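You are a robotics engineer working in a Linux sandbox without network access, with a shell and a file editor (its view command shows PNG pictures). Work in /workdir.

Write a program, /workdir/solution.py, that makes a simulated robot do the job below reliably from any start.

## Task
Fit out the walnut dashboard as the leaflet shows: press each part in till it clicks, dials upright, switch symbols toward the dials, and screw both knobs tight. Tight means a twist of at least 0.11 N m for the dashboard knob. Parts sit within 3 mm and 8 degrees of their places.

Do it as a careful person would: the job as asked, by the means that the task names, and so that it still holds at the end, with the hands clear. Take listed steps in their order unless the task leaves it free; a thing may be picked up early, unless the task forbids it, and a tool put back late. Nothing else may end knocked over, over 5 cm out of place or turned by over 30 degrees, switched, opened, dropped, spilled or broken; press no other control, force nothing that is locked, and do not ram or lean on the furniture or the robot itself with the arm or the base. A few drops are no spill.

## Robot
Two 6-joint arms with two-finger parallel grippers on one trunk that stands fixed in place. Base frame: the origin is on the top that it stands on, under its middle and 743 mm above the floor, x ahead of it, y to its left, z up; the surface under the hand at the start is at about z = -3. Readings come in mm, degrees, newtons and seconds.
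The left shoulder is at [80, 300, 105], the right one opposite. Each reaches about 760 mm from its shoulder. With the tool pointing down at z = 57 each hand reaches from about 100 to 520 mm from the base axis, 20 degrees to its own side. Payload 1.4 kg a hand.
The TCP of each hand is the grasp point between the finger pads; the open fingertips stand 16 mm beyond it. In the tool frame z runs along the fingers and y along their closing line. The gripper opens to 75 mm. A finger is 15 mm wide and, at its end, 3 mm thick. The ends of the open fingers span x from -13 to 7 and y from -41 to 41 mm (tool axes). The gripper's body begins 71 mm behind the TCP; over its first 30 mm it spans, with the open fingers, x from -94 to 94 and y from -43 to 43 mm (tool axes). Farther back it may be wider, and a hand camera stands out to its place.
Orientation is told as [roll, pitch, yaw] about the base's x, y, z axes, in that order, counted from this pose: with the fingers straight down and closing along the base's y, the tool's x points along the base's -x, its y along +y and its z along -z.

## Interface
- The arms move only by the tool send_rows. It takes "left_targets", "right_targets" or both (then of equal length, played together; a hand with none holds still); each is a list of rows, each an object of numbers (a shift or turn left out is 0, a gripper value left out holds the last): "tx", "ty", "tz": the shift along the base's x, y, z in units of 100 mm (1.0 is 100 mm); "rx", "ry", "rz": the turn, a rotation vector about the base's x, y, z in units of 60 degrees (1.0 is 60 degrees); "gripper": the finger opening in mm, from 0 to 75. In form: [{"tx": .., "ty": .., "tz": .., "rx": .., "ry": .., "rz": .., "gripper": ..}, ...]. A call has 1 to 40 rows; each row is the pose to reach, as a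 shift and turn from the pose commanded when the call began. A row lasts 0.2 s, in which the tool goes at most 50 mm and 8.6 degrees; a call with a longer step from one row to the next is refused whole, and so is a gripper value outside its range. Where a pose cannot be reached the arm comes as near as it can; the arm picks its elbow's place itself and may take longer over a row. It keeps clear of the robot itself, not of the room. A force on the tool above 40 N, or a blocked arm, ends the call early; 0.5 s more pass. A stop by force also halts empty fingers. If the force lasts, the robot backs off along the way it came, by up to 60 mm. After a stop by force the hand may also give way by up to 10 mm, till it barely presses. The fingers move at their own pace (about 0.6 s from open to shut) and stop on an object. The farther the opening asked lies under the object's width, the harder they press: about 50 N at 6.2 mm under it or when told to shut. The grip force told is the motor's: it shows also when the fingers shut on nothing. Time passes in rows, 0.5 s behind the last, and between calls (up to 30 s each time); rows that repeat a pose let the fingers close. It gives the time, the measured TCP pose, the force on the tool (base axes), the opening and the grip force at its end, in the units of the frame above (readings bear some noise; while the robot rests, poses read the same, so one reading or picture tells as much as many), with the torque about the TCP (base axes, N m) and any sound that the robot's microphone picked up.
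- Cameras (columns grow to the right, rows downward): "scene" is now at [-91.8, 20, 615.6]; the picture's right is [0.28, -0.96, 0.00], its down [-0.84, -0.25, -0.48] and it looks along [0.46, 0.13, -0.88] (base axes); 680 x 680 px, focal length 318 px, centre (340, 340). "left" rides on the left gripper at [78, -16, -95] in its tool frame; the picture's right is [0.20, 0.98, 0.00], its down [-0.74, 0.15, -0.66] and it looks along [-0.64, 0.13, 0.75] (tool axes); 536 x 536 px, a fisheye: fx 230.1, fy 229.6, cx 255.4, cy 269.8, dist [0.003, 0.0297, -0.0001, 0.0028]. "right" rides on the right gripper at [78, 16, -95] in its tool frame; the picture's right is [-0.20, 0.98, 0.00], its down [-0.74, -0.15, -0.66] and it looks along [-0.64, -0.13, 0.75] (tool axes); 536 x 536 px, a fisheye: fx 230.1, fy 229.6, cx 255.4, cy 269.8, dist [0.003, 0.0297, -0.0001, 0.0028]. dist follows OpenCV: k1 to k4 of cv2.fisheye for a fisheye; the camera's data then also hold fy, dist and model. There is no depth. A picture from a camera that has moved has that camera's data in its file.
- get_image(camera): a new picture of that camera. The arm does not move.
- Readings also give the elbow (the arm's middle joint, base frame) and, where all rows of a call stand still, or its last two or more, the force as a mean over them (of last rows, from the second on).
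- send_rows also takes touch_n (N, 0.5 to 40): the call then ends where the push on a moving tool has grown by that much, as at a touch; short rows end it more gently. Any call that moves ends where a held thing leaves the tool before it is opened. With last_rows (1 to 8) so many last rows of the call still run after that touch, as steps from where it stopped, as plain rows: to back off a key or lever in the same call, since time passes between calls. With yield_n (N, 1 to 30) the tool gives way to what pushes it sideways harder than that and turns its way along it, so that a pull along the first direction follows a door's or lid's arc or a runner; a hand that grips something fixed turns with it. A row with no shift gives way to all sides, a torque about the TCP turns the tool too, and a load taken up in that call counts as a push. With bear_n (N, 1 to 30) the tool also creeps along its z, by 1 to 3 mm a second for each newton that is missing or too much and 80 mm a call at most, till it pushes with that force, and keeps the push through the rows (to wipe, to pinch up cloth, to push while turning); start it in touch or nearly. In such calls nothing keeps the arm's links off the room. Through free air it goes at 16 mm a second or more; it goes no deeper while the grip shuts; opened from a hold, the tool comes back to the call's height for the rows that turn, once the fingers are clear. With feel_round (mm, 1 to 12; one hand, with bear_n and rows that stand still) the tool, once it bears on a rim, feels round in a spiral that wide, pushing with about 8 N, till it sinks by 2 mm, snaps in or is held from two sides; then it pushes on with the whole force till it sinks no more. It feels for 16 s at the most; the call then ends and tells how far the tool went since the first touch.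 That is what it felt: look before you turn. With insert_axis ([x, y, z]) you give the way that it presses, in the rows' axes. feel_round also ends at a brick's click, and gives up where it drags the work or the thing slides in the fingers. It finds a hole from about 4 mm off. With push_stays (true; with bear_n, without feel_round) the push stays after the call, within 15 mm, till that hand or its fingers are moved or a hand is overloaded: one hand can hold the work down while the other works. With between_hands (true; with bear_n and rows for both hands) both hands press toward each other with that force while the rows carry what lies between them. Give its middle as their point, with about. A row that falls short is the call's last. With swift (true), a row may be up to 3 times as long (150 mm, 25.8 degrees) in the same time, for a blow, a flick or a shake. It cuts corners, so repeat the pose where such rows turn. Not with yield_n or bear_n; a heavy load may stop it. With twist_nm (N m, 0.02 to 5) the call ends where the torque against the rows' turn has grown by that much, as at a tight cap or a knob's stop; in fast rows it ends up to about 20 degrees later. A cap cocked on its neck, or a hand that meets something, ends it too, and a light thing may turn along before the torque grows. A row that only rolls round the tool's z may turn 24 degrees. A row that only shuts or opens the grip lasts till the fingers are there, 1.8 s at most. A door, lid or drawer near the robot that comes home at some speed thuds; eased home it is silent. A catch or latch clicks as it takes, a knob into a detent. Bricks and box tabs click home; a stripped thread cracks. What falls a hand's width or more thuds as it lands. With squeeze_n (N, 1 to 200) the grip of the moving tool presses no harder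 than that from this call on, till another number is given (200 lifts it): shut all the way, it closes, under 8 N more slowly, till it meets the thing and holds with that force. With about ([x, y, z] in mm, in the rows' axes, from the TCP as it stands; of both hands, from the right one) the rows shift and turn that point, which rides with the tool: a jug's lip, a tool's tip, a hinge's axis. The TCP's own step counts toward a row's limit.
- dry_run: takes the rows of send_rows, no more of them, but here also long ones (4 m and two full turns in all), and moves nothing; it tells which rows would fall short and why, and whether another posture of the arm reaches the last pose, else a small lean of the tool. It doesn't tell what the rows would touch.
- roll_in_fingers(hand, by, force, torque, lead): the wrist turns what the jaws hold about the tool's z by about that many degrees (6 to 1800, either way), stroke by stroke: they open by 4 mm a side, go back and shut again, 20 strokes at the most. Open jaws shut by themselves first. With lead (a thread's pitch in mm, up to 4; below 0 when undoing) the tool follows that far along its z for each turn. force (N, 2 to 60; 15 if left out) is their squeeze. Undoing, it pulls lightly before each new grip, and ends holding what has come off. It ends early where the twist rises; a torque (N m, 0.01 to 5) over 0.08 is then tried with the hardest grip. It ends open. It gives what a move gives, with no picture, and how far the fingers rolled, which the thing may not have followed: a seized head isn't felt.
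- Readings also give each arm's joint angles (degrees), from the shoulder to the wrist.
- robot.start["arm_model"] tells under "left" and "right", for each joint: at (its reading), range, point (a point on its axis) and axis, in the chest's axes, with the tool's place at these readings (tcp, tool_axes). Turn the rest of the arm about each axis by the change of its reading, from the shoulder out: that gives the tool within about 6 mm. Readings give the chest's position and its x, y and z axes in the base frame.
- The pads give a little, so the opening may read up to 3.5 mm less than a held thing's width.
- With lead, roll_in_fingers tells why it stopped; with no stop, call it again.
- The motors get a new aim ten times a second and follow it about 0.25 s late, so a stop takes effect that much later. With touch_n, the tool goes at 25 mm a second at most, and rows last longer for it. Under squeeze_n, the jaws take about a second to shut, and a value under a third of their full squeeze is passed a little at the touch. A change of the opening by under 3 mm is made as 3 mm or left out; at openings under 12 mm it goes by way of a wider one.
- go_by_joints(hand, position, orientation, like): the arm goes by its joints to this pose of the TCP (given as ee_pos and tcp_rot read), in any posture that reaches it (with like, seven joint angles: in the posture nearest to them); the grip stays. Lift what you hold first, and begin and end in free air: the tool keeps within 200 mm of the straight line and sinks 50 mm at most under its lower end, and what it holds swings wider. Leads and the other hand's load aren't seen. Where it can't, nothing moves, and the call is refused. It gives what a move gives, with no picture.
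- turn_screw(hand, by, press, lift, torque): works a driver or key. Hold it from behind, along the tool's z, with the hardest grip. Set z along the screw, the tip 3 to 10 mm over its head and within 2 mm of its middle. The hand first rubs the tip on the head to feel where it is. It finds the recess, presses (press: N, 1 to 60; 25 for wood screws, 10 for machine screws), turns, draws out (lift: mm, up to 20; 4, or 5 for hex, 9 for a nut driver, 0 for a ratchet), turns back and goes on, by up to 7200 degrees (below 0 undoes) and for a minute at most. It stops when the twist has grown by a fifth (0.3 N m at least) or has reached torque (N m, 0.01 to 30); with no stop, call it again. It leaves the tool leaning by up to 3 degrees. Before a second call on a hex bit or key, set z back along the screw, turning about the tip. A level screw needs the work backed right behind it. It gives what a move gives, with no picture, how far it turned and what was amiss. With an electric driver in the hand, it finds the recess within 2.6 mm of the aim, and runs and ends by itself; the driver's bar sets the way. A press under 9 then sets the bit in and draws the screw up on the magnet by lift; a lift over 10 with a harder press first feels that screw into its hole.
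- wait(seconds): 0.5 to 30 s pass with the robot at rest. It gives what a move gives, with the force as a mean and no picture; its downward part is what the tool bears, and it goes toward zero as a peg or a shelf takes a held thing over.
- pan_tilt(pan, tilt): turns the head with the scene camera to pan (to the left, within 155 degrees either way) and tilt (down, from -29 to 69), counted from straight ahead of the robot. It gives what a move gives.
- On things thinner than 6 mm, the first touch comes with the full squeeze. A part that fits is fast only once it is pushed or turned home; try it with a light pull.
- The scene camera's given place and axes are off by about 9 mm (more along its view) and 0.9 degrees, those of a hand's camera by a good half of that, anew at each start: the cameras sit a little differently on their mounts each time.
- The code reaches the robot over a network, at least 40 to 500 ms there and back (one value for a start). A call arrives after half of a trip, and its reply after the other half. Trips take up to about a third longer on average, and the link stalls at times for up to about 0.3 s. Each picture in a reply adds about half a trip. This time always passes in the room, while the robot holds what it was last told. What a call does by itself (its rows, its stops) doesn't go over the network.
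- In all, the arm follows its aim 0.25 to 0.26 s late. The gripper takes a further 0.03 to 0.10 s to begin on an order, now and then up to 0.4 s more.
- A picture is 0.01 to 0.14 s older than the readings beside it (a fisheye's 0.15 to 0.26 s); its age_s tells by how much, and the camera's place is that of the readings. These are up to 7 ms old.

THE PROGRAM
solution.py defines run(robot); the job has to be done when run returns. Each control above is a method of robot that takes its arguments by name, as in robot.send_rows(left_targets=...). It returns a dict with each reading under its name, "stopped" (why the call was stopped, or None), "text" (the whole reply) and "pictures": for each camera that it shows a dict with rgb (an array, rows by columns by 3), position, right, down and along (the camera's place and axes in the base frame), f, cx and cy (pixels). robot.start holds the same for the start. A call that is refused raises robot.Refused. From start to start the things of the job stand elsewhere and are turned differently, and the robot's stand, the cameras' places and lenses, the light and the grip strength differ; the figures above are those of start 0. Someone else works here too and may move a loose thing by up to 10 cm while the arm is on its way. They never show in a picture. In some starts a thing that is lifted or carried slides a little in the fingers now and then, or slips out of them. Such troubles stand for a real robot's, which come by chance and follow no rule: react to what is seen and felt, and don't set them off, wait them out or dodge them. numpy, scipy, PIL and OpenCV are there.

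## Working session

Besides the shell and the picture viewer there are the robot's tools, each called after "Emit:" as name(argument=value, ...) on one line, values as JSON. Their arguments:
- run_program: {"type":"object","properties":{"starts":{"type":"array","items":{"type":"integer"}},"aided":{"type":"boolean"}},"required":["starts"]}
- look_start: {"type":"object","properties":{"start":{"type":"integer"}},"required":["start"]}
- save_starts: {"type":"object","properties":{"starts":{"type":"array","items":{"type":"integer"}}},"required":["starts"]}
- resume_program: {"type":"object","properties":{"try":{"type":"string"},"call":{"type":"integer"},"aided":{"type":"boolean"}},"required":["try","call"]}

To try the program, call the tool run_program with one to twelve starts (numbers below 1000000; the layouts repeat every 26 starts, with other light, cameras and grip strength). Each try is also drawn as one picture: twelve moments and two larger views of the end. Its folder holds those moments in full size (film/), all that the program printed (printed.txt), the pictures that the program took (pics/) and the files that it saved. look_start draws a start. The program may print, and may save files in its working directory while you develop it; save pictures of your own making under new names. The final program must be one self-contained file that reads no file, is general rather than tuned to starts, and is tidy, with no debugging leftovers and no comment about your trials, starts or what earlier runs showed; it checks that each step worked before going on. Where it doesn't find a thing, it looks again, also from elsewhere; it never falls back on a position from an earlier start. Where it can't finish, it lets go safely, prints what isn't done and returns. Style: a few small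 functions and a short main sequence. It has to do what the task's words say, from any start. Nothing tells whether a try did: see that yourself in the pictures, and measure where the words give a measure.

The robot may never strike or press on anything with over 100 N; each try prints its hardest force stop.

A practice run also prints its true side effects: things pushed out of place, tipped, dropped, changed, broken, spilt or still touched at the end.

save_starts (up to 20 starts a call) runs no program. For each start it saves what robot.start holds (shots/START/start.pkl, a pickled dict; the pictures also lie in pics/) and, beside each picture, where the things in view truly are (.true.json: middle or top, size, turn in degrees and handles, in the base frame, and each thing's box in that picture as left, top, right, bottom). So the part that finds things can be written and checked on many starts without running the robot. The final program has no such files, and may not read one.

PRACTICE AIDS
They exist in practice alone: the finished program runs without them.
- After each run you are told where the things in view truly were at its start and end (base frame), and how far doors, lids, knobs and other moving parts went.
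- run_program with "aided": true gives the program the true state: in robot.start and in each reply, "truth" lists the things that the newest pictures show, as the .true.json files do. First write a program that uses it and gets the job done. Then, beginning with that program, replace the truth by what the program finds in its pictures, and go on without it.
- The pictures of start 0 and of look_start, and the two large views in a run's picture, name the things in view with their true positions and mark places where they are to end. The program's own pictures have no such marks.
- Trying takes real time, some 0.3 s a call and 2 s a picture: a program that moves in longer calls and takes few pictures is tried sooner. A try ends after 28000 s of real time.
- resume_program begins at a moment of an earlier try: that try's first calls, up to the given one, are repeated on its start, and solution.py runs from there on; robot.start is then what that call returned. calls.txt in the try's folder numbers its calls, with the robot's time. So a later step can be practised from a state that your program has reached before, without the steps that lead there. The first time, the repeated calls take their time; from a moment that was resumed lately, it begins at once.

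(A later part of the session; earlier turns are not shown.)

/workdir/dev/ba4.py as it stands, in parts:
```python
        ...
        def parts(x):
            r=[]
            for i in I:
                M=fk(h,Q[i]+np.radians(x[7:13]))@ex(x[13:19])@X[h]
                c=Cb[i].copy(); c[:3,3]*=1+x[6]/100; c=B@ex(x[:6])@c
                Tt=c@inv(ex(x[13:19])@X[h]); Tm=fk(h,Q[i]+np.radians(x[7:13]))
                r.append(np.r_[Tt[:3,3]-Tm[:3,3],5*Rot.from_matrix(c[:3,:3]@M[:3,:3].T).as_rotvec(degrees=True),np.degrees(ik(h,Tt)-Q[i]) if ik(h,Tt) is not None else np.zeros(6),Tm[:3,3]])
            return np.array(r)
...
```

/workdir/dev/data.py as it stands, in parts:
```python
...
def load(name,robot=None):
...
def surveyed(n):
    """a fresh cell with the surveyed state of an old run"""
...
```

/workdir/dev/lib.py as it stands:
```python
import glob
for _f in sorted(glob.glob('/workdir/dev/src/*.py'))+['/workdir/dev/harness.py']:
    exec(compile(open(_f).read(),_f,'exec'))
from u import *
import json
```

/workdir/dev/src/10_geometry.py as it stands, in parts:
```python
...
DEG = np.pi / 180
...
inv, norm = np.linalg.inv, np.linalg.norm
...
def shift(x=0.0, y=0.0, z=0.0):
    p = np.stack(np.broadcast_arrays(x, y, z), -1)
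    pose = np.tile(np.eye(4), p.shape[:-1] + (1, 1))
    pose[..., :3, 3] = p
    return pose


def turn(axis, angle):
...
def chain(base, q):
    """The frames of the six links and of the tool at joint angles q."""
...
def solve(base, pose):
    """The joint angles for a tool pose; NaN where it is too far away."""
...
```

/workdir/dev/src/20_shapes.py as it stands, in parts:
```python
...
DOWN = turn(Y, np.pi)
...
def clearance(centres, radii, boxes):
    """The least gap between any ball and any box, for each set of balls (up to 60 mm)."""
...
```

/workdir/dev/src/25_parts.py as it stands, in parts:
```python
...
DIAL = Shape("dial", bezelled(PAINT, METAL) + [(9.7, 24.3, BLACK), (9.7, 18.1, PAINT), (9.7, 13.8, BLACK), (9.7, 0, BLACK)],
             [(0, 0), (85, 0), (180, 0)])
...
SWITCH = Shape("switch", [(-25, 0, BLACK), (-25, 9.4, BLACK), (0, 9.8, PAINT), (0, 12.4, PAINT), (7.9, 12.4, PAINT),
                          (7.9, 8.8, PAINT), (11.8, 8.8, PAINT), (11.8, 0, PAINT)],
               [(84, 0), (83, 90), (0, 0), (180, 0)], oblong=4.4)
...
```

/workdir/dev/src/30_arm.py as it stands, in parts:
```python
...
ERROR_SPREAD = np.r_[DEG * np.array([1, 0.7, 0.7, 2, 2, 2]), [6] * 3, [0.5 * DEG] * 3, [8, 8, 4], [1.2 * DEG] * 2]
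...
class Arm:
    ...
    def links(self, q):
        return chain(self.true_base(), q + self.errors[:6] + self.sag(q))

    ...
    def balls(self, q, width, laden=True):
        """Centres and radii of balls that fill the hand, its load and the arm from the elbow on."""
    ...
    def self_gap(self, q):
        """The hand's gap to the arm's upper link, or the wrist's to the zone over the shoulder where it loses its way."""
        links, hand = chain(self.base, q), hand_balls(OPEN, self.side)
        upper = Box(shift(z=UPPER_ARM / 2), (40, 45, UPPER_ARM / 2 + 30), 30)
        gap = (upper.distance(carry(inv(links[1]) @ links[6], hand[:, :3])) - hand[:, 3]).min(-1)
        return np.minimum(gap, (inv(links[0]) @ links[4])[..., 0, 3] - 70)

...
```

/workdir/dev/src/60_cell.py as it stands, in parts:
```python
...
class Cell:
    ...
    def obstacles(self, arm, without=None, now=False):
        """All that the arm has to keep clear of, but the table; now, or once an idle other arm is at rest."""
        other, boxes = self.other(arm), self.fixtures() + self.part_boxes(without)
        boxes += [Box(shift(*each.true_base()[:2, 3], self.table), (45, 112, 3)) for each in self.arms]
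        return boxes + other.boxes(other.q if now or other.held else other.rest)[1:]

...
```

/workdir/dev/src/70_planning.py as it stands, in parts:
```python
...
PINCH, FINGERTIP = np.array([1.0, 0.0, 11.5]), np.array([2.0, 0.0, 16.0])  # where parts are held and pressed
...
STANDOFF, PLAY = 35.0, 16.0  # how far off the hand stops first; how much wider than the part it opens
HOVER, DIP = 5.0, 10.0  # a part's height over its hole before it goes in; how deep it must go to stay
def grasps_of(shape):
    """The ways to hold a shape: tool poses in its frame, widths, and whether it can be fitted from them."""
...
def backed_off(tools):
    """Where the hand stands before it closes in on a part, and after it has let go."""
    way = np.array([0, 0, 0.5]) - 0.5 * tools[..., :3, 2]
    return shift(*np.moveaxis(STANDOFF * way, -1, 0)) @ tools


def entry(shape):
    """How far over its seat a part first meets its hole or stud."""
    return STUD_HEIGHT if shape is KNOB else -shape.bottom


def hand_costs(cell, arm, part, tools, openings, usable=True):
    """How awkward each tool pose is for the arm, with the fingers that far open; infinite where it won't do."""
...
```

```bash
cd /workdir/dev; cat build.sh harness.py m5.py o.py m6.py
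```

```text
#!/bin/bash
# build.sh main.py : dev build
cd /workdir/dev; cat src/*.py harness.py "$@" > ../solution.py; python -m py_compile ../solution.py && wc -l ../solution.py
# ---- dev harness
import pickle, time, sys, types, os


class Spy:
    def __init__(self, robot):
        self._r = robot; self.start = robot.start; self.Refused = robot.Refused; self.n = 0; self.log = []; self.truth = robot.start.get('truth'); self.pics = 0; SPY[:] = [self]

    def __getattr__(self, name):
        f = getattr(self._r, name)
        def g(**k):
            self.n += 1
            r = f(**k)
            if r.get('truth'): self.truth = r['truth']
            extra = [l for l in r.get('text', '').splitlines() if name != 'get_image' and not l.startswith(('left_', 'right_', 'chest', 'head', 't:', 'truth')) and 'allow a turn' not in l]
            if extra or r.get('stopped'): trace('!', name, r.get('stopped'), *[e[:260] for e in extra])
            self.pics += name == 'get_image'
            self.log.append((self.n, name, k, {a: b for a, b in r.items() if a != 'pictures'}))
            return r
        return g


class _P(pickle.Pickler):
    def persistent_id(self, o):
        if isinstance(o, Spy): return 'robot'
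        if isinstance(o, Shape): return 'class:' + o.name.upper()
        if isinstance(o, type) and globals().get(o.__name__) is o and o.__module__ == Spy.__module__: return 'class:' + o.__name__


def dump(o, path):
    with open(path, 'wb') as f: _P(f).dump(o)


def undump(path, robot=None):
    class U(pickle.Unpickler):
        def persistent_load(self, i): return robot if i == 'robot' else globals()[i[6:]]
    with open(path, 'rb') as f: return U(f).load()
np.set_printoptions(suppress=True, precision=2, linewidth=200)

TRACE = []; SPY = []


lean = lambda T: int(np.degrees(np.arctan2(-T[2, 0], -T[2, 2])))


def trace(tag, *a, views=None, change=None, keep=None, text=False):
    out = []; part = None; pose = None
    for x in a:
        if isinstance(x, Part): part = x; out.append(x.name)
        elif np.shape(x) == (4, 4):
            c = carry(x, part.shape.middle); pose = x
            out.append(f'{c.round(1)} tilt {np.degrees(np.arccos(np.clip(x[2, 2], -1, 1))):.0f}')
        elif isinstance(x, (float, np.floating)): out.append(f'{x:.2f}')
        elif isinstance(x, np.ndarray): out.append(str(x.round(1)))
        else: out.append(str(x))
    if change is not None:
        p = PINCH if tag == 'hold' else c
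        out.append(f'moved {(carry(change, p) - p).round(1)} {(rotvec(change, np.eye(4)) / DEG).round(1)}')
    n = SPY[0].n if SPY else 0
    if views or keep is not None:
        os.makedirs('tr', exist_ok=True)
        small = lambda V: [dict(rgb=v.rgb, field=v.field, arm=v.arm.name, q=v.q, tool=v.tool, camera=v.camera, screens=v.screens) for v in V]
        dump((n, tag, part and part.shape, part and part.colour, pose, small(views or keep), keep if views else None, SPY[0].truth if SPY else None), f'tr/{n:04d}_{tag}.pkl')
    with open('trace.txt', 'a') as f: print(n, tag, ' '.join(' '.join(out).split()).replace('[ ', '['), file=f)


def revive(path, robot):
    cell = undump(path, robot); cell.robot = robot
    for a in cell.arms: a.robot = robot; a.note(robot.start)
    return cell


def look_away(robot):
    robot.pan_tilt(pan=150, tilt=-25); robot.get_image(camera='scene')
def run(robot):
    robot = Spy(robot); cell = Cell(robot)
    try:
        prepare(cell)
        cell.parts = [Part(*job) for job in JOBS] + [Part(BLOCK, "wooden")]
        search_table(cell)
        for i in ORDER:
            part = cell.parts[i]
            dump(cell, f'c{robot.n:04d}.pkl'); trace('====', part, time.process_time())
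            for attempt in range(4):
                try:
                    fit(cell, part)
                    break
                except Setback as e:
                    print(robot.n, part.name, e); trace('SETBACK', e)
                    empty_hands(cell)
        for arm in cell.arms: cell.travel(arm, arm.rest)
        print('not done', [p.name for p in cell.parts[:17] if not p.done])
    finally:
        dump((cell, robot.log), 'state.pkl')
ORDER = [0, 6, 9, 14, 15]
def screw(cell, arm):
    part, arm.held = arm.held, None; robot = cell.robot
    def st(tag):
        robot.get_image(camera=arm.name)
        t = min((t for t in robot.truth if 'knob' in t['name']), key=lambda t: norm(t['centre'] - axis[:3, 3]), default=dict(centre=0, yaw=0, tilt=0))
        trace(tag, t['centre'], t['yaw'], t['tilt'], {k: v for k, v in t.items() if k not in ('centre', 'yaw', 'tilt', 'name', 'size', 'box', 'foot_top_z')})
    def rd(): return f"{rotvec(arm.tool(), arm.aimed())[2] / DEG:.1f}/{arm.reply[arm.name + '_wrist_torque'][2]:.2f}/{arm.width:.1f}"
    T = arm.tool(); axis = shift(*(T @ arm.hold)[:3, 3]); grip = carry(arm.hold, [0, 0, 17]); st('on')
    spun = lambda a, P: axis @ turn(Z, -a * DEG) @ inv(axis) @ P
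    for k, sq in enumerate([12] * 14 + [8, 16, 20, 30, 40, 50]):
        if k:
            arm.grip(44); arm.line(spun(0, T)); arm.approach(spun(-60, shift(z=-min(k, 8) * 0.35) @ T), grip, (0.6, 1)); arm.grip(0, squeeze_n=sq)
        A = shift(z=-4) @ arm.aimed(); out = []
        for a in range(20, 121 if k else 61, 20):
            arm.line(spun(a, A)); out.append(rd())
        trace('stroke', k, sq, arm.reply[arm.name + '_grip_force'], *out, carry(arm.tool(), grip) - axis[:3, 3]); st('  ')
        arm.glide(z=4)
    arm.grip(44); arm.glide(z=40); st('end')
    part.entered = part.done = True


def run(robot):
    robot = Spy(robot); cell = revive('/workdir/runs/012_start1/c0459.pkl', robot); look_away(robot)
    try:
        fit(cell, cell.parts[15])
    finally:
        dump((cell, robot.log), 'state.pkl')
```

```bash
cd /workdir/dev; cat data.py show.py t10.py t12.py t6.py; ls ../runs | tail -40
```

```text
from lib import *
def load(name,robot=None):
    cell,V,log,start=undump(f'/workdir/runs/{name}/state.pkl',robot)
    for a in cell.arms: a.held=None
    if name.startswith('007'):
        adjust(cell)
        for a in cell.arms:
            cell.sightings[a]=[]
            for v in V[a.name]: v.place(); sight_labels(cell,v,True)
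        adjust(cell); cell.leaflet = cell.panel @ shift(0, 203, -PANEL_HEIGHT)
        for v in V['survey']: v.screens=v.screens[:-3]+cell.screens()
    for k in V:
        for v in V[k]: v.place()
    spots=cell.bench(30).reshape(-1,3)
    for arm in cell.arms: arm.grey=np.median(np.vstack([sample(v.rgb,v.project(spots[v.shows(spots)])) for v in V['survey'] if v.arm is arm]),0).astype(np.float32)
    T={}
    for l in log:
        for t in l[3].get('truth') or []: T[(t['name'],*t['centre'])]=t
    return cell,V,list(T.values())
NAMES={'oil':(DIAL,'yellow'),'water':(DIAL,'blue'),'fuel':(DIAL,'green'),'amps':(DIAL,'red'),'air':(VENT,'black'),'lights':(SWITCH,'white'),'wipers':(SWITCH,'blue'),'hazard':(SWITCH,'red'),'fan':(SWITCH,'green'),'fog':(SWITCH,'yellow'),'green':(LAMP,'green'),'red':(LAMP,'red'),'blue':(LAMP,'blue'),'cigar':(LIGHTER,'chrome'),'drilled':(BLOCK,'wooden')}
def kind(t): return (KNOB,'black') if 'knob' in t['name'] else NAMES.get(t['name'].split()[0])
def draw(v,shape,pose,size=240,h=None,g=.75):
    c=v.project(carry(pose,shape.middle)); h=h or int(1.25*norm(shape.half)*235/norm(v.camera[:3,3]-carry(pose,shape.middle)))+4
    m=cv2.resize(cv2.getRectSubPix(v.rgb,(2*h,2*h),tuple(map(float,c))),(size,size),interpolation=cv2.INTER_CUBIC); m=(255*(m/255)**g).astype(np.uint8)
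    e=shape.aspect(carry(inv(pose),v.camera[:3,3]))[0]; P=carry(pose,shape.edges[e])
    for p,ok in zip(v.project(P),v.shows(P)): cv2.circle(m,(((p-c)*size/2/h+size/2-.5)*8).astype(int).tolist(),7,(255,0,255) if ok else (0,255,255),-1,cv2.LINE_AA,3)
    return m
def cell_of(run,n=0):
    F=sorted(glob.glob(f'/workdir/runs/{run}/c[0-9]*.pkl')); f=[x for x in F if int(x[-8:-4])<=n] or F[:1]
    return undump(f[-1]) if f else undump(f'/workdir/runs/{run}/state.pkl')[0]
def records(run,lo=0,hi=1e9,tags=None):
    cell=cell_of(run); A={a.name:a for a in cell.arms}
    for f in sorted(glob.glob(f'/workdir/runs/{run}/tr/*.pkl')):
        n,tag=os.path.basename(f)[:-4].split('_')
        if not lo<=int(n)<=hi or (tags and tag not in tags): continue
        n,tag,shape,colour,pose,VV,keep,truth=undump(f); V=[]
        for d in VV: v=View.__new__(View); v.__dict__.update(d); v.arm=A[d['arm']]; V.append(v)
        yield types.SimpleNamespace(run=run,n=n,tag=tag,shape=shape,colour=colour,pose=pose,views=V,keep=keep,truth=truth)
def surveyed(n):
    """a fresh cell with the surveyed state of an old run"""
    from fake import Fake
    old,V=undump(glob.glob(f'/workdir/dev/S_0*_start{n}.pkl')[0])
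    cell=Cell(Spy(Fake(n))); cell.panel,cell.leaflet=old.panel,old.leaflet
    for a,b in zip(cell.arms,old.arms): a.errors=b.errors; a.grey=b.grey
    cell.parts=[Part(*j) for j in JOBS]+[Part(BLOCK,'wooden')]
    for p,o in zip(cell.parts,old.parts): p.pose=o.pose
    return cell,V
def boxes_on(v,boxes,c,h,size):
    px=v.project(c); m=cv2.resize(cv2.getRectSubPix(v.rgb,(2*h,2*h),tuple(map(float,px))),(size,size),interpolation=cv2.INTER_CUBIC); m=(255*(m/255)**.7).astype(np.uint8)
    for b in boxes:
        C=grid(*[(-1,1)]*3)
        for i,j in itertools.combinations(range(8),2):
            if abs(C[i]-C[j]).sum()==2: cv2.polylines(m,[(((v.project(carry(b.pose,np.linspace(C[i],C[j],30)*b.half))-px)*size/2/h+size/2)*8).astype(np.int32)],False,(255,0,255),1,cv2.LINE_AA,3)
    return m
# show.py run:lo-hi[:tags[:shapes]] ...
from data import *
o=[];lab=[]
for spec in sys.argv[1:]:
    s=spec.split(':')+['']*3; lo,hi=(list(map(int,s[1].split('-')))*2)[:2] if s[1] else (0,1e9)
    for r in records(s[0],lo,hi,s[2] and s[2].split(',')):
        if r.pose is None or (s[3] and r.shape.name not in s[3]): continue
        for v in (r.views if r.tag=='hold' else r.views[-1:]): o.append((v,r.shape,r.pose)); lab.append(f'{s[0][9:]}:{r.n} {r.tag}')
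sheet([draw(*x,200 if len(o)>18 else 300) for x in o[:63]],9 if len(o)>18 else 6,labels=lab)
# offline smoke test of the skills with vision stubbed
from fake import *
import lib
n=int(sys.argv[1]); old,V=undump(f'S_011_start{n}.pkl')
robot=Spy(Fake(n)); cell=Cell(robot); cell.panel,cell.leaflet=old.panel,old.leaflet
for a,b in zip(cell.arms,old.arms): a.errors=b.errors; a.grey=b.grey
cell.parts=[Part(*j) for j in JOBS]+[Part(BLOCK,'wooden')]
for p,o in zip(cell.parts,old.parts): p.pose=o.pose
r0=lib.refine
lib.refine=lambda views,shape,pose,*a,**k:(r0(views,shape,pose,*a,**k) and pose,1)
lib.locate=lambda views,part,*a,**k:(1,part.pose); lib.facing=lambda v,p:(p.pose,1)
g0=Arm.grip; W=[0]
def grip(s,o,**k): g0(s,o or W[0]-1,**k)
Arm.grip=grip; p0=lib.pick
def pick(cell,arm,part,grasp,width): W[0]=width; p0(cell,arm,part,grasp,width)
lib.pick=pick; Fake.roll_in_fingers=lambda s,**k:dict(s.r,stopped='x')
d0=lib.put_down
def pd(cell,arm,goal): p=arm.held; d0(cell,arm,goal); p.pose=goal
lib.put_down=pd
R0=Cell.route; RT=[]
def rt(s,arm,goal,w):
    t=time.time(); r=R0(s,arm,goal,w); RT.append((time.time()-t,len(r or [])))
    if not r: print('NOROUTE',arm.name,arm.q/DEG,goal/DEG,s.gap(arm,np.array([arm.q,goal]),s.obstacles(arm,now=True),w),arm.self_gap(np.array([arm.q,goal])))
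    return r
Cell.route=rt; lib.register=lambda c,v:v; lib.refine=lambda views,shape,pose,*a,**k:(pose,1); lib.dump=lambda *a:0
os.makedirs(f'/tmp/f{n}',exist_ok=True); os.chdir(f'/tmp/f{n}') or ('/tmp'); open('trace.txt','w')
for a in cell.arms: a.line(shift(z=135 - a.tool()[2, 3]) @ a.tool())
t=time.time()
for i in list(map(int,sys.argv[2:])) or range(17):
    p=cell.parts[i]
    if p.pose is None: continue
    try: fit(cell,p)
    except Setback as e:
        if 'click' not in str(e): print(n,p.name,e,p.centre())
        for a in cell.arms: a.held=None
    p.pose=cell.panel@shift(*p.place)
RT=np.array(RT); print(n,robot.n,robot.pics,robot._r.rows,time.time()-t,RT.max(0),np.bincount(RT[:,1].astype(int)))
from data import *
o=[];lab=[]
for n in (0,1,2,4,5,6,7,8,9,10,11,12,13):
    cell,V=surveyed(n)
    for p in cell.parts[:17]:
        if p.pose is None: continue
        G,W,F=grasps_of(p.shape); cnt=[]
        for play in (16,8): cnt.append(sum(int(np.isfinite(hand_costs(cell,a,p,p.pose@G,W+play)).sum()) for a in cell.arms))
        if cnt[0]<4:
            sp,pi,ro=DEG*grid(range(0,360,15),range(-48,49,6),(-12,0,12)).T
            T=shift(*p.centre())@turn(Z,sp)@turn(Y,pi)@turn(X,ro)@DOWN@shift(*-PINCH); w=2*abs(carry(inv(T)@p.pose,p.shape.edges)[...,1]).max(1)
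            cnt.append(sum(int(np.isfinite(hand_costs(cell,a,p,T,np.ceil((w+8)/4)*4)).sum()) for a in cell.arms))
            B=cell.obstacles(cell.arms[0],p); d=[b.distance(p.centre()) for b in B]; P=inv(cell.panel)@p.pose
            print(n,p.name,cnt,'panel',carry(P,p.shape.middle)[:2].round(),'axis',P[:2,2].round(1),'nearest',np.argsort(d)[:2],np.sort(d)[:2].round(),'r',[int(norm((p.centre()-a.base[:3,3])[:2])) for a in cell.arms])
            v=min(V['survey'],key=lambda v:norm(v.camera[:3,3]-p.centre())-1000*v.shows(p.centre())); o.append(boxes_on(v,[b for b,x in zip(B,d) if x<50],p.centre(),60,360)); lab.append(f'{n} {p.name}')
        p.pose=cell.panel@shift(*p.place)
sheet(o,5,labels=lab)
from data import *
o=[];lab=[]
for n in sys.argv[1:]:
    cell,V,T=load(n); t0=time.time()
    parts=[Part(*j) for j in JOBS]+[Part(BLOCK,'wooden')]
    cell.parts=parts; F=spot_parts(cell,V['survey'],cell.bench(4),slice(1)); F+=spot_parts(cell,V['survey'],cell.bench(4),slice(None)) if len(cell.placed())<18 else []; dump((cell,V),f'S_{n}.pkl'); out=[]; E=[]
    T=[t for t in T if kind(t)]
    off=np.median([min((p.centre()-t['centre'] for t in T),key=norm) for p in parts if p.pose is not None],0)
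    for p in parts:
        C=[np.array(t['centre'])+off for t in T if kind(t)==(p.shape,p.colour)]
        if p.pose is None: out.append(p.name+' MISSING'); continue
        C=C or [p.centre()]
        err=lambda P:min(norm(carry(P,p.shape.middle)-c) for c in C)
        sc=[f[0] for f in F if f[1] is p.pose][0]; bad=max([f[0] for f in F if f[2]==p.name and err(f[1])>25] or [0]); riv=max([f[0] for f in F if f[2]!=p.name and norm(f[1][:2,3]-p.centre()[:2])<30] or [0])
        E.append(err(p.pose))
        if sc<.5 or max(bad,riv)>sc-.12 or E[-1]>10:
            out.append(f'{p.name} {sc:.2f}/{bad:.2f}/{riv:.2f} e{E[-1]:.0f}')
            v=min(V['survey'],key=lambda v:norm(v.camera[:3,3]-p.centre())-1000*v.shows(p.centre())); o.append(draw(v,p.shape,p.pose,180)); lab.append(n[9:]+p.name)
    print(n,len(F),f'{time.time()-t0:.0f}s',off,np.median(E).round(1),'; '.join(out))
if o: sheet(o[:60],10,labels=lab)
003_start5
004_start5
005_start11
005_start5
006_start11
006_start5
007_start0
007_start10
007_start11
007_start5
008_start5
009_start5
010_start5
011_start1
011_start12
011_start13
011_start2
011_start3
011_start4
011_start6
011_start7
011_start8
011_start9
012_start1
012_start2
012_start6
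013_start1
```

```bash
cd /workdir/runs/013_start1; grep -E "stroke|peck|dipped|plan" trace.txt | cut -c1-220; grep -E "^[0-9]+ +\[" trace.txt | tail -8 | cut -c1-200; cat /workdir/dev/fake.py /workdir/dev/lib.py /workdir/dev/u.py
```

```text
5 plan black knob left 0.62 27.00 0 0 [304.2 431. 81.7] tilt 0
36 peck black knob 0 [-0.2 0. 0.6] -7.08 [-0.9 -0. 6.7]
38 dipped [0.6 0.1 -6.5]
42 stroke 0 12 34.80 0.8/0.06/27.1 0.7/0.02/27.1 0.9/0.03/27.1 [2.1 0.1 16.7]
57 stroke 1 12 15.30 0.9/0.02/26.6 0.9/0.09/26.6 0.7/-0.01/26.6 0.8/0.02/26.6 1.0/0.05/26.6 0.7/0.04/26.6 [2.9 -0.6 15.9]
71 stroke 2 12 11.20 0.9/-0.03/26.8 1.0/0.02/26.8 1.1/0.01/26.8 0.7/0.03/26.8 0.5/0.00/26.8 0.7/0.05/26.8 [2.4 0.1 15.6]
85 stroke 3 12 11.20 1.0/0.02/27.1 1.1/0.06/27.1 1.0/0.05/27.1 0.7/0.03/27.1 1.2/0.03/27.1 0.8/0.04/27.1 [2.8 -0.4 16. ]
101 stroke 4 12 15.30 0.9/0.04/26.8 0.7/0.03/26.8 0.9/0.06/26.8 0.9/0.03/26.8 0.7/0.05/26.8 1.0/0.02/26.8 [3.3 -0.9 15.4]
113 stroke 5 12 15.00 1.0/0.03/26.6 0.9/0.10/26.6 0.6/0.04/26.6 0.8/0.00/26.6 0.7/0.01/26.6 1.0/0.02/26.6 [2.8 -0.1 14.7]
129 stroke 6 12 7.50 0.6/0.03/27.1 0.6/0.04/27.1 0.7/0.05/27.1 0.9/-0.02/27.1 0.9/0.03/27.1 0.8/0.01/27.1 [2.1 0.2 15. ]
143 stroke 7 12 15.60 0.5/-0.03/27.1 0.8/0.01/27.1 0.8/0.09/27.1 1.0/0.08/27.1 1.0/0.01/27.1 0.9/0.02/27.1 [2.1 0.2 14.1]
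157 stroke 8 12 14.60 0.8/0.01/26.8 1.1/0.00/26.8 0.9/0.04/26.6 0.8/0.02/26.6 0.9/0.04/26.6 0.6/0.03/26.6 [2.8 -0.3 13.9]
171 stroke 9 12 6.80 0.7/0.02/27.1 0.6/0.02/27.1 0.8/0.02/27.1 0.6/0.02/27.1 0.9/0.01/27.1 0.6/0.02/27.1 [3. -0.8 12.9]
186 stroke 10 12 11.40 0.8/0.05/27.1 0.9/0.03/27.1 0.8/0.01/27.1 0.7/0.05/27.1 0.9/0.06/27.1 0.6/0.03/27.1 [3.2 -0.4 14. ]
204 stroke 11 12 15.90 1.0/0.06/27.1 0.8/0.07/27.1 0.8/0.04/27.1 0.9/0.00/27.1 0.9/0.04/27.1 0.7/0.04/27.1 [2.5 0.1 12.6]
217 stroke 12 12 15.10 0.7/0.03/26.6 0.6/0.01/26.6 0.7/0.08/26.6 0.7/0.07/26.6 0.8/0.01/26.6 0.7/0.06/26.6 [1.9 0.6 13.9]
230 stroke 13 12 7.80 1.0/0.07/27.1 0.8/0.05/27.1 0.9/-0.01/27.1 1.0/0.06/27.1 0.8/0.05/27.1 0.9/0.04/27.1 [2.9 -0.1 14.1]
243 stroke 14 8 7.50 0.5/0.00/27.3 0.7/0.01/27.3 0.5/-0.01/27.3 1.0/0.03/27.3 0.8/0.06/27.3 0.8/0.00/27.3 [2.5 0.4 13.4]
256 stroke 15 16 15.40 0.7/0.02/26.8 0.8/0.07/26.8 0.6/0.04/26.8 0.9/0.01/26.8 0.9/0.05/26.8 0.7/0.04/26.8 [2.1 0.5 13.3]
269 stroke 16 20 18.00 0.5/-0.02/26.6 0.8/0.00/26.6 0.8/0.04/26.6 0.8/0.07/26.6 0.8/0.05/26.6 0.8/0.03/26.6 [2.2 0.5 13.3]
284 stroke 17 30 28.90 0.9/0.08/27.1 0.7/0.02/27.1 0.7/-0.01/27.1 0.9/0.01/27.1 0.9/0.00/27.1 0.9/0.04/27.1 [2.9 0.2 13.8]
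302 stroke 18 40 33.30 0.7/0.03/27.1 0.5/0.02/27.1 1.0/0.06/27.1 2.1/0.18/26.8 3.4/0.45/26.4 3.4/0.40/26.6 [-0.1 1.5 14.5]
316 stroke 19 50 46.10 8.1/1.06/26.8 7.2/0.98/26.8 5.1/0.59/26.6 4.9/0.68/26.6 4.9/0.54/26.6 5.5/0.80/26.8 [-1.6 2.6 14.1]
218    [306.0, 433.0, 85.0] 66.00 0 {}
231    [306.0, 433.0, 84.0] -51.00 0 {}
244    [306.0, 433.0, 84.0] -169.00 0 {}
257    [306.0, 433.0, 84.0] 71.00 0 {}
270    [306.0, 433.0, 83.0] -48.00 0 {}
285    [306.0, 433.0, 83.0] -167.00 0 {}
303    [306.0, 433.0, 83.0] 111.00 0 {}
317    [306.0, 433.0, 83.0] 111.00 0 {}
# kinematic stand-in for offline smoke tests
from lib import *
class Fake:
    class Refused(Exception): pass
    def __init__(s,n):
        s.start=pickle.load(open(f'/workdir/shots/{n}/start.pkl','rb')); s.r={k:v for k,v in s.start.items() if k!='pictures'}; s.r['stopped']=None; s.r['text']=''; s.rows=0
        s.P={}
        for h in('left','right'):
            r,p,y=DEG*np.array(s.r[h+'_tcp_rot']); s.P[h]=shift(*s.r[h+'_ee_pos'])@turn(Z,y)@turn(Y,p)@turn(X,r)@DOWN
        s.P0=dict(s.P)
    def go_by_joints(s,**k): return dict(s.r)
    def wait(s,**k): return dict(s.r)
    def get_image(s,camera):
        p=dict(s.start['pictures'][camera]); C=s.P[camera]@inv(s.P0[camera])@camera_pose(p)
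        p.update(position=C[:3,3],right=C[:3,0],down=C[:3,1],along=C[:3,2]); return {'pictures':{camera:p}}
    def send_rows(s,**k):
        for h in('left','right'):
            if h+'_targets' in k:
                P0=s.P[h]; last=P0
                for r in k[h+'_targets']:
                    P=nudge(np.r_[0,0,0,np.array([r['rx'],r['ry'],r['rz']])*60*DEG])@P0; P[:3,3]=P0[:3,3]+100*np.array([r['tx'],r['ty'],r['tz']])
                    assert norm((P-last)[:3,3])<50 and norm(rotvec(P,last))<8.6*DEG,(P,last); last=P; s.rows+=1
                    if 'gripper' in r: s.r[h+'_width']=r['gripper']
                s.P[h]=last; s.r[h+'_ee_pos']=last[:3,3].tolist(); s.r[h+'_tcp_rot']=Rotation.from_matrix((last@DOWN)[:3,:3]).as_euler('xyz',True).tolist()
        return dict(s.r)
import glob
for _f in sorted(glob.glob('/workdir/dev/src/*.py'))+['/workdir/dev/harness.py']:
    exec(compile(open(_f).read(),_f,'exec'))
from u import *
import json
import cv2, numpy as np
np.set_printoptions(suppress=True,precision=2,linewidth=200)
def sheet(ims,cols,path='/workdir/v/a.png',s=1,labels=None):
    out=[]
    for i,m in enumerate(ims):
        m=np.ascontiguousarray(m)
        if m.dtype!=np.uint8: m=np.clip(m,0,255).astype(np.uint8)
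        if m.ndim==2: m=cv2.cvtColor(m,cv2.COLOR_GRAY2RGB)
        m=cv2.resize(m,None,fx=s,fy=s,interpolation=cv2.INTER_AREA if s<1 else cv2.INTER_CUBIC)
        cv2.putText(m,str(labels[i] if labels is not None else i),(3,14),0,.5,(255,255,0),1); out.append(m)
    H=max(m.shape[0] for m in out);W=max(m.shape[1] for m in out)
    out=[np.pad(m,((0,H-m.shape[0]),(0,W-m.shape[1]),(0,0))) for m in out]
    while len(out)%cols: out.append(out[0]*0)
    cv2.imwrite(path,np.vstack([np.hstack(out[i:i+cols]) for i in range(0,len(out),cols)])[...,::-1])
def plot(x,y,c=None,w=320,h=200,yl=None,t=''):
    im=np.full((h,w,3),255,np.uint8); x=np.asarray(x,float);y=np.asarray(y,float)
    x0,x1=x.min(),x.max()+1e-9; y0,y1=yl or (y.min(),y.max()+1e-9)
    f=lambda a,b:(int(10+(a-x0)/(x1-x0)*(w-20)),int(h-15-(b-y0)/(y1-y0)*(h-30)))
    cv2.line(im,f(x0,0),f(x1,0),(200,200,200)); cv2.rectangle(im,(0,0),(w-1,h-1),(0,0,0))
    for i in range(len(x)): cv2.circle(im,f(x[i],y[i]),2,(255,0,0) if c is not None and c[i]>0 else (0,0,255),-1)
    cv2.putText(im,f'{t} x {x0:.1f}..{x1:.1f} y {y0:.1f}..{y1:.1f}',(3,h-3),0,.4,(0,0,0)); return im
```

```bash
cd /workdir; ls shots | head -40; ls shots/4 shots/4/pics; python - <<'E'
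import json,glob
for f in sorted(glob.glob('/workdir/shots/4/pics/*.true.json')):
    d=json.load(open(f)); print(f,type(d),len(d))
d=json.load(open(sorted(glob.glob('/workdir/shots/4/pics/*scene*.true.json'))[0]))
for t in (d if isinstance(d,list) else d.get('things')): print({k:v for k,v in t.items() if k!='box'})
E
```

```text
0
1
10
11
12
13
14
15
16
17
18
19
2
20
21
22
23
24
25
3
4
5
6
7
8
9
shots/4:
pics
start.pkl

shots/4/pics:
000_left.json
000_left.png
000_left.true.json
000_right.json
000_right.png
000_right.true.json
000_scene.json
000_scene.png
000_scene.true.json
/workdir/shots/4/pics/000_left.true.json <class 'dict'> 2
/workdir/shots/4/pics/000_right.true.json <class 'dict'> 2
/workdir/shots/4/pics/000_scene.true.json <class 'dict'> 2
{'name': 'oil dial gauge', 'centre': [395.0, 515.0, 15.0], 'size': [58.0, 58.0, 44.0], 'yaw': -4.0, 'tilt': 0, 'foot_top_z': [-7.0, 37.0]}
{'name': 'water dial gauge', 'centre': [151.0, 580.0, 15.0], 'size': [58.0, 58.0, 44.0], 'yaw': 94.0, 'tilt': 0, 'foot_top_z': [-7.0, 37.0]}
{'name': 'fuel dial gauge', 'centre': [-71.0, 509.0, 15.0], 'size': [58.0, 58.0, 44.0], 'yaw': -106.0, 'tilt': 0, 'foot_top_z': [-7.0, 37.0]}
{'name': 'amps dial gauge', 'centre': [392.0, 649.0, 15.0], 'size': [58.0, 58.0, 44.0], 'yaw': -50.0, 'tilt': 0, 'foot_top_z': [-7.0, 37.0]}
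{'name': 'air vent', 'centre': [304.0, 558.0, 15.0], 'size': [58.0, 58.0, 44.0], 'yaw': 16.0, 'tilt': 0, 'foot_top_z': [-7.0, 37.0]}
{'name': 'air vent', 'centre': [394.0, 414.0, 15.0], 'size': [58.0, 58.0, 44.0], 'yaw': -4.0, 'tilt': 0, 'foot_top_z': [-7.0, 37.0]}
{'name': 'lights switch', 'centre': [134.0, 83.0, 5.0], 'size': [25.0, 34.0, 38.0], 'yaw': 30.0, 'tilt': 84, 'foot_top_z': [-10.0, 19.0]}
{'name': 'wipers switch', 'centre': [136.0, -94.0, 5.0], 'size': [25.0, 34.0, 38.0], 'yaw': 55.0, 'tilt': 84, 'foot_top_z': [-10.0, 19.0]}
{'name': 'hazard switch', 'centre': [27.0, -87.0, 5.0], 'size': [25.0, 34.0, 38.0], 'yaw': 16.0, 'tilt': 84, 'foot_top_z': [-10.0, 19.0]}
{'name': 'fan switch', 'centre': [226.0, -156.0, 5.0], 'size': [25.0, 34.0, 38.0], 'yaw': -30.0, 'tilt': 84, 'foot_top_z': [-10.0, 19.0]}
{'name': 'fog switch', 'centre': [418.0, 18.0, 5.0], 'size': [25.0, 34.0, 38.0], 'yaw': 76.0, 'tilt': 84, 'foot_top_z': [-10.0, 19.0]}
{'name': 'green warning lamp', 'centre': [43.0, -148.0, 2.0], 'size': [19.0, 19.0, 36.0], 'yaw': 27.0, 'tilt': 90, 'foot_top_z': [-7.0, 12.0]}
{'name': 'red warning lamp', 'centre': [343.0, -215.0, 2.0], 'size': [19.0, 19.0, 36.0], 'yaw': 84.0, 'tilt': 90, 'foot_top_z': [-7.0, 12.0]}
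{'name': 'blue warning lamp', 'centre': [372.0, 173.0, 2.0], 'size': [19.0, 19.0, 36.0], 'yaw': 68.0, 'tilt': 90, 'foot_top_z': [-7.0, 12.0]}
{'name': 'dashboard knob', 'centre': [483.0, -235.0, 6.0], 'size': [28.0, 28.0, 26.0], 'yaw': -12.0, 'tilt': 0, 'foot_top_z': [-7.0, 19.0]}
{'name': 'dashboard knob', 'centre': [387.0, -310.0, 6.0], 'size': [28.0, 28.0, 26.0], 'yaw': -45.0, 'tilt': 0, 'foot_top_z': [-7.0, 19.0]}
```

```bash
cd /workdir/dev; cat > t13.py <<'E'
# fit / press feasibility over panel poses
from data import *
cell,V=surveyed(4); rng=np.random.default_rng(1)
print(cell.panel[:3,3], surveyed(12)[0].panel[:3,3])
for a in cell.arms: a.q=a.rest
bad=[]
for k in range(int(sys.argv[1])):
    for a in cell.arms: a.errors=rng.normal(0,.6,len(ERROR_SPREAD))*ERROR_SPREAD
    x,y,w=rng.uniform([240,-235,-9],[350,235,9]); cell.panel=shift(x,y,68)@turn(Z,(w-90)*DEG); cell.leaflet=cell.panel@shift(0,203,-72)
    for p in cell.parts: p.pose=None
    for p in cell.parts[:17]:
        G,W,F=grasps_of(p.shape)[:3]; keyed=p.shape in (DIAL,SWITCH)
        home=cell.panel@shift(*p.place)
        c=np.array([np.maximum(*(hand_costs(cell,a,p,shift(z=entry(p.shape)+h)@home@G[F],W[F]+PLAY) for h in (-DIP,HOVER))) for a in cell.arms])
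        if np.isfinite(c).sum()<2: print(k,int(x),int(y),int(w),p.name,home[:2,3].round(),np.isfinite(c).sum(1),[int(norm((home-a.base)[:2,3])) for a in cell.arms])
        p.pose=home
E
time python t13.py 150
```

```text
[247.16 229.38  67.99] [ 344.67 -113.76   71.59]
7 323 -204 -6 black knob [300.  -1.] [0 0] [384, 383]
13 335 -170 -1 black knob [295. -21.] [0 0] [398, 364]
21 316 -173 3 black knob [262.  24.] [0 0] [342, 381]
39 246 -220 -7 yellow switch [ 182. -314.] [0 0] [625, 123]
68 314 -173 -8 black knob [291. -20.] [0 0] [395, 362]
71 251 -229 -1 yellow switch [ 198. -329.] [0 0] [643, 140]
77 245 99 7 black knob [177. 292.] [0 0] [117, 603]
106 260 -198 0 yellow switch [ 209. -299.] [0 0] [616, 148]
113 255 212 2 white switch [200. 310.] [0 0] [140, 625]
116 250 -197 3 yellow switch [ 204. -301.] [0 0] [617, 143]
141 241 -202 -7 yellow switch [ 177. -294.] [0 0] [605, 116]
real	1m31.094s
user	1m30.938s
sys	0m0.272s
```

```bash
cd /workdir/dev; cat > t14.py <<'E'
from data import *
cell,V=surveyed(4)
for a in cell.arms: a.q=a.rest
for p in cell.parts[:9]: p.pose=cell.panel@shift(*p.place)
p=cell.parts[9]; a=cell.arms[0]; home=cell.panel@shift(*p.place); print(home[:3,3],a.base[:3,3])
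for sp in (0,90,180,270):
  for pi in (-40,-24,-12,0,12,24,40):
    G=shift(z=3.5)@turn(Z,sp*DEG)@turn(Y,pi*DEG)@DOWN@shift(*-PINCH); o=[]
    for T in (shift(z=15)@home@G,backed_off(shift(z=30)@home@G)):
        q=solve(a.base,T); c,r=a.balls(q,45); links=chain(a.base,q)
        o+=[(q/DEG).round().astype(int),int(clearance(c,r,cell.obstacles(a,p))),int(a.self_gap(q)),int((inv(links[0])@links[4])[0,3])]
    if abs(q[5])<2.2: print(sp,pi,*o)
E
python t14.py
```

```text
[187.85 325.22  67.99] [ 60. 300. 105.]
0 -24 [ 24 -28 131  85  22 112] 15 15 137 [ 27 -26 119  97  22 115] 36 34 140
0 -12 [  8 -32 133  81  12  94] 16 14 129 [ 10 -30 120  91  12  96] 36 34 129
0 0 [ -9 -32 134  78   0  77] 17 12 132 [ -9 -30 121  89   0  77] 37 31 132
0 12 [-23 -27 134  78 -11  63] 17 12 144 [-24 -26 123  89 -11  61] 37 31 146
0 24 [-33 -19 135  79 -19  50] 17 13 162 [-35 -19 124  91 -18  48] 37 29 166
0 40 [-42  -5 135  81 -27  37] 0 10 185 [-44  -7 125  93 -25  34] 36 20 193
90 -40 [ 22 -68 147  62  11  14] -54 -63 51 [ 26 -64 135  71  14  17] -7 -28 41
90 -24 [ 13 -48 140  65   4   8] -15 -37 99 [ 14 -46 128  75   4   9] 33 -9 92
90 -12 [ 11 -34 134  69   1   6] 10 -21 137 [ 11 -33 122  80   1   7] 50 1 133
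90 0 [  9 -22 128  73   0   5] 9 -8 175 [  9 -21 116  85   0   5] 52 8 175
90 12 [  9  -9 123  79  -1   4] 9 0 210 [  8  -9 111  90  -1   4] 51 12 214
90 24 [  8   2 118  84  -1   3] 9 6 243 [  8   2 107  95  -1   3] 49 13 250
90 40 [  7  17 112  91  -2   2] 4 10 278 [  7  16 102 102  -2   2] 46 11 289
180 -24 [ -3 -31 133  82 -24 -98] 16 12 130 [  -6  -29  121   93  -24 -101] 33 30 131
180 -12 [ 14 -33 133  78 -12 -80] 15 13 131 [ 13 -31 121  89 -12 -81] 32 33 130
180 0 [ 29 -29 132  77   0 -65] 16 12 142 [ 29 -28 120  88   0 -65] 32 31 142
180 12 [ 41 -22 132  78  10 -53] 14 16 161 [ 42 -22 120  89   9 -52] 33 31 163
180 24 [ 49 -13 131  80  17 -42] 13 20 182 [ 51 -13 120  91  16 -41] 34 31 187
180 40 [ 56   1 129  83  23 -31] 2 22 209 [ 58  -1 120  95  22 -29] 36 27 218
270 24 [  49  -70  149   84   17 -138] -44 -47 22 [  65  -63  137   94   21 -122] 0 -52 17
270 40 [145 -51 158 106  24 -32] -60 -52 24 [157 -47 148 116  17 -21] -27 -43 34
```

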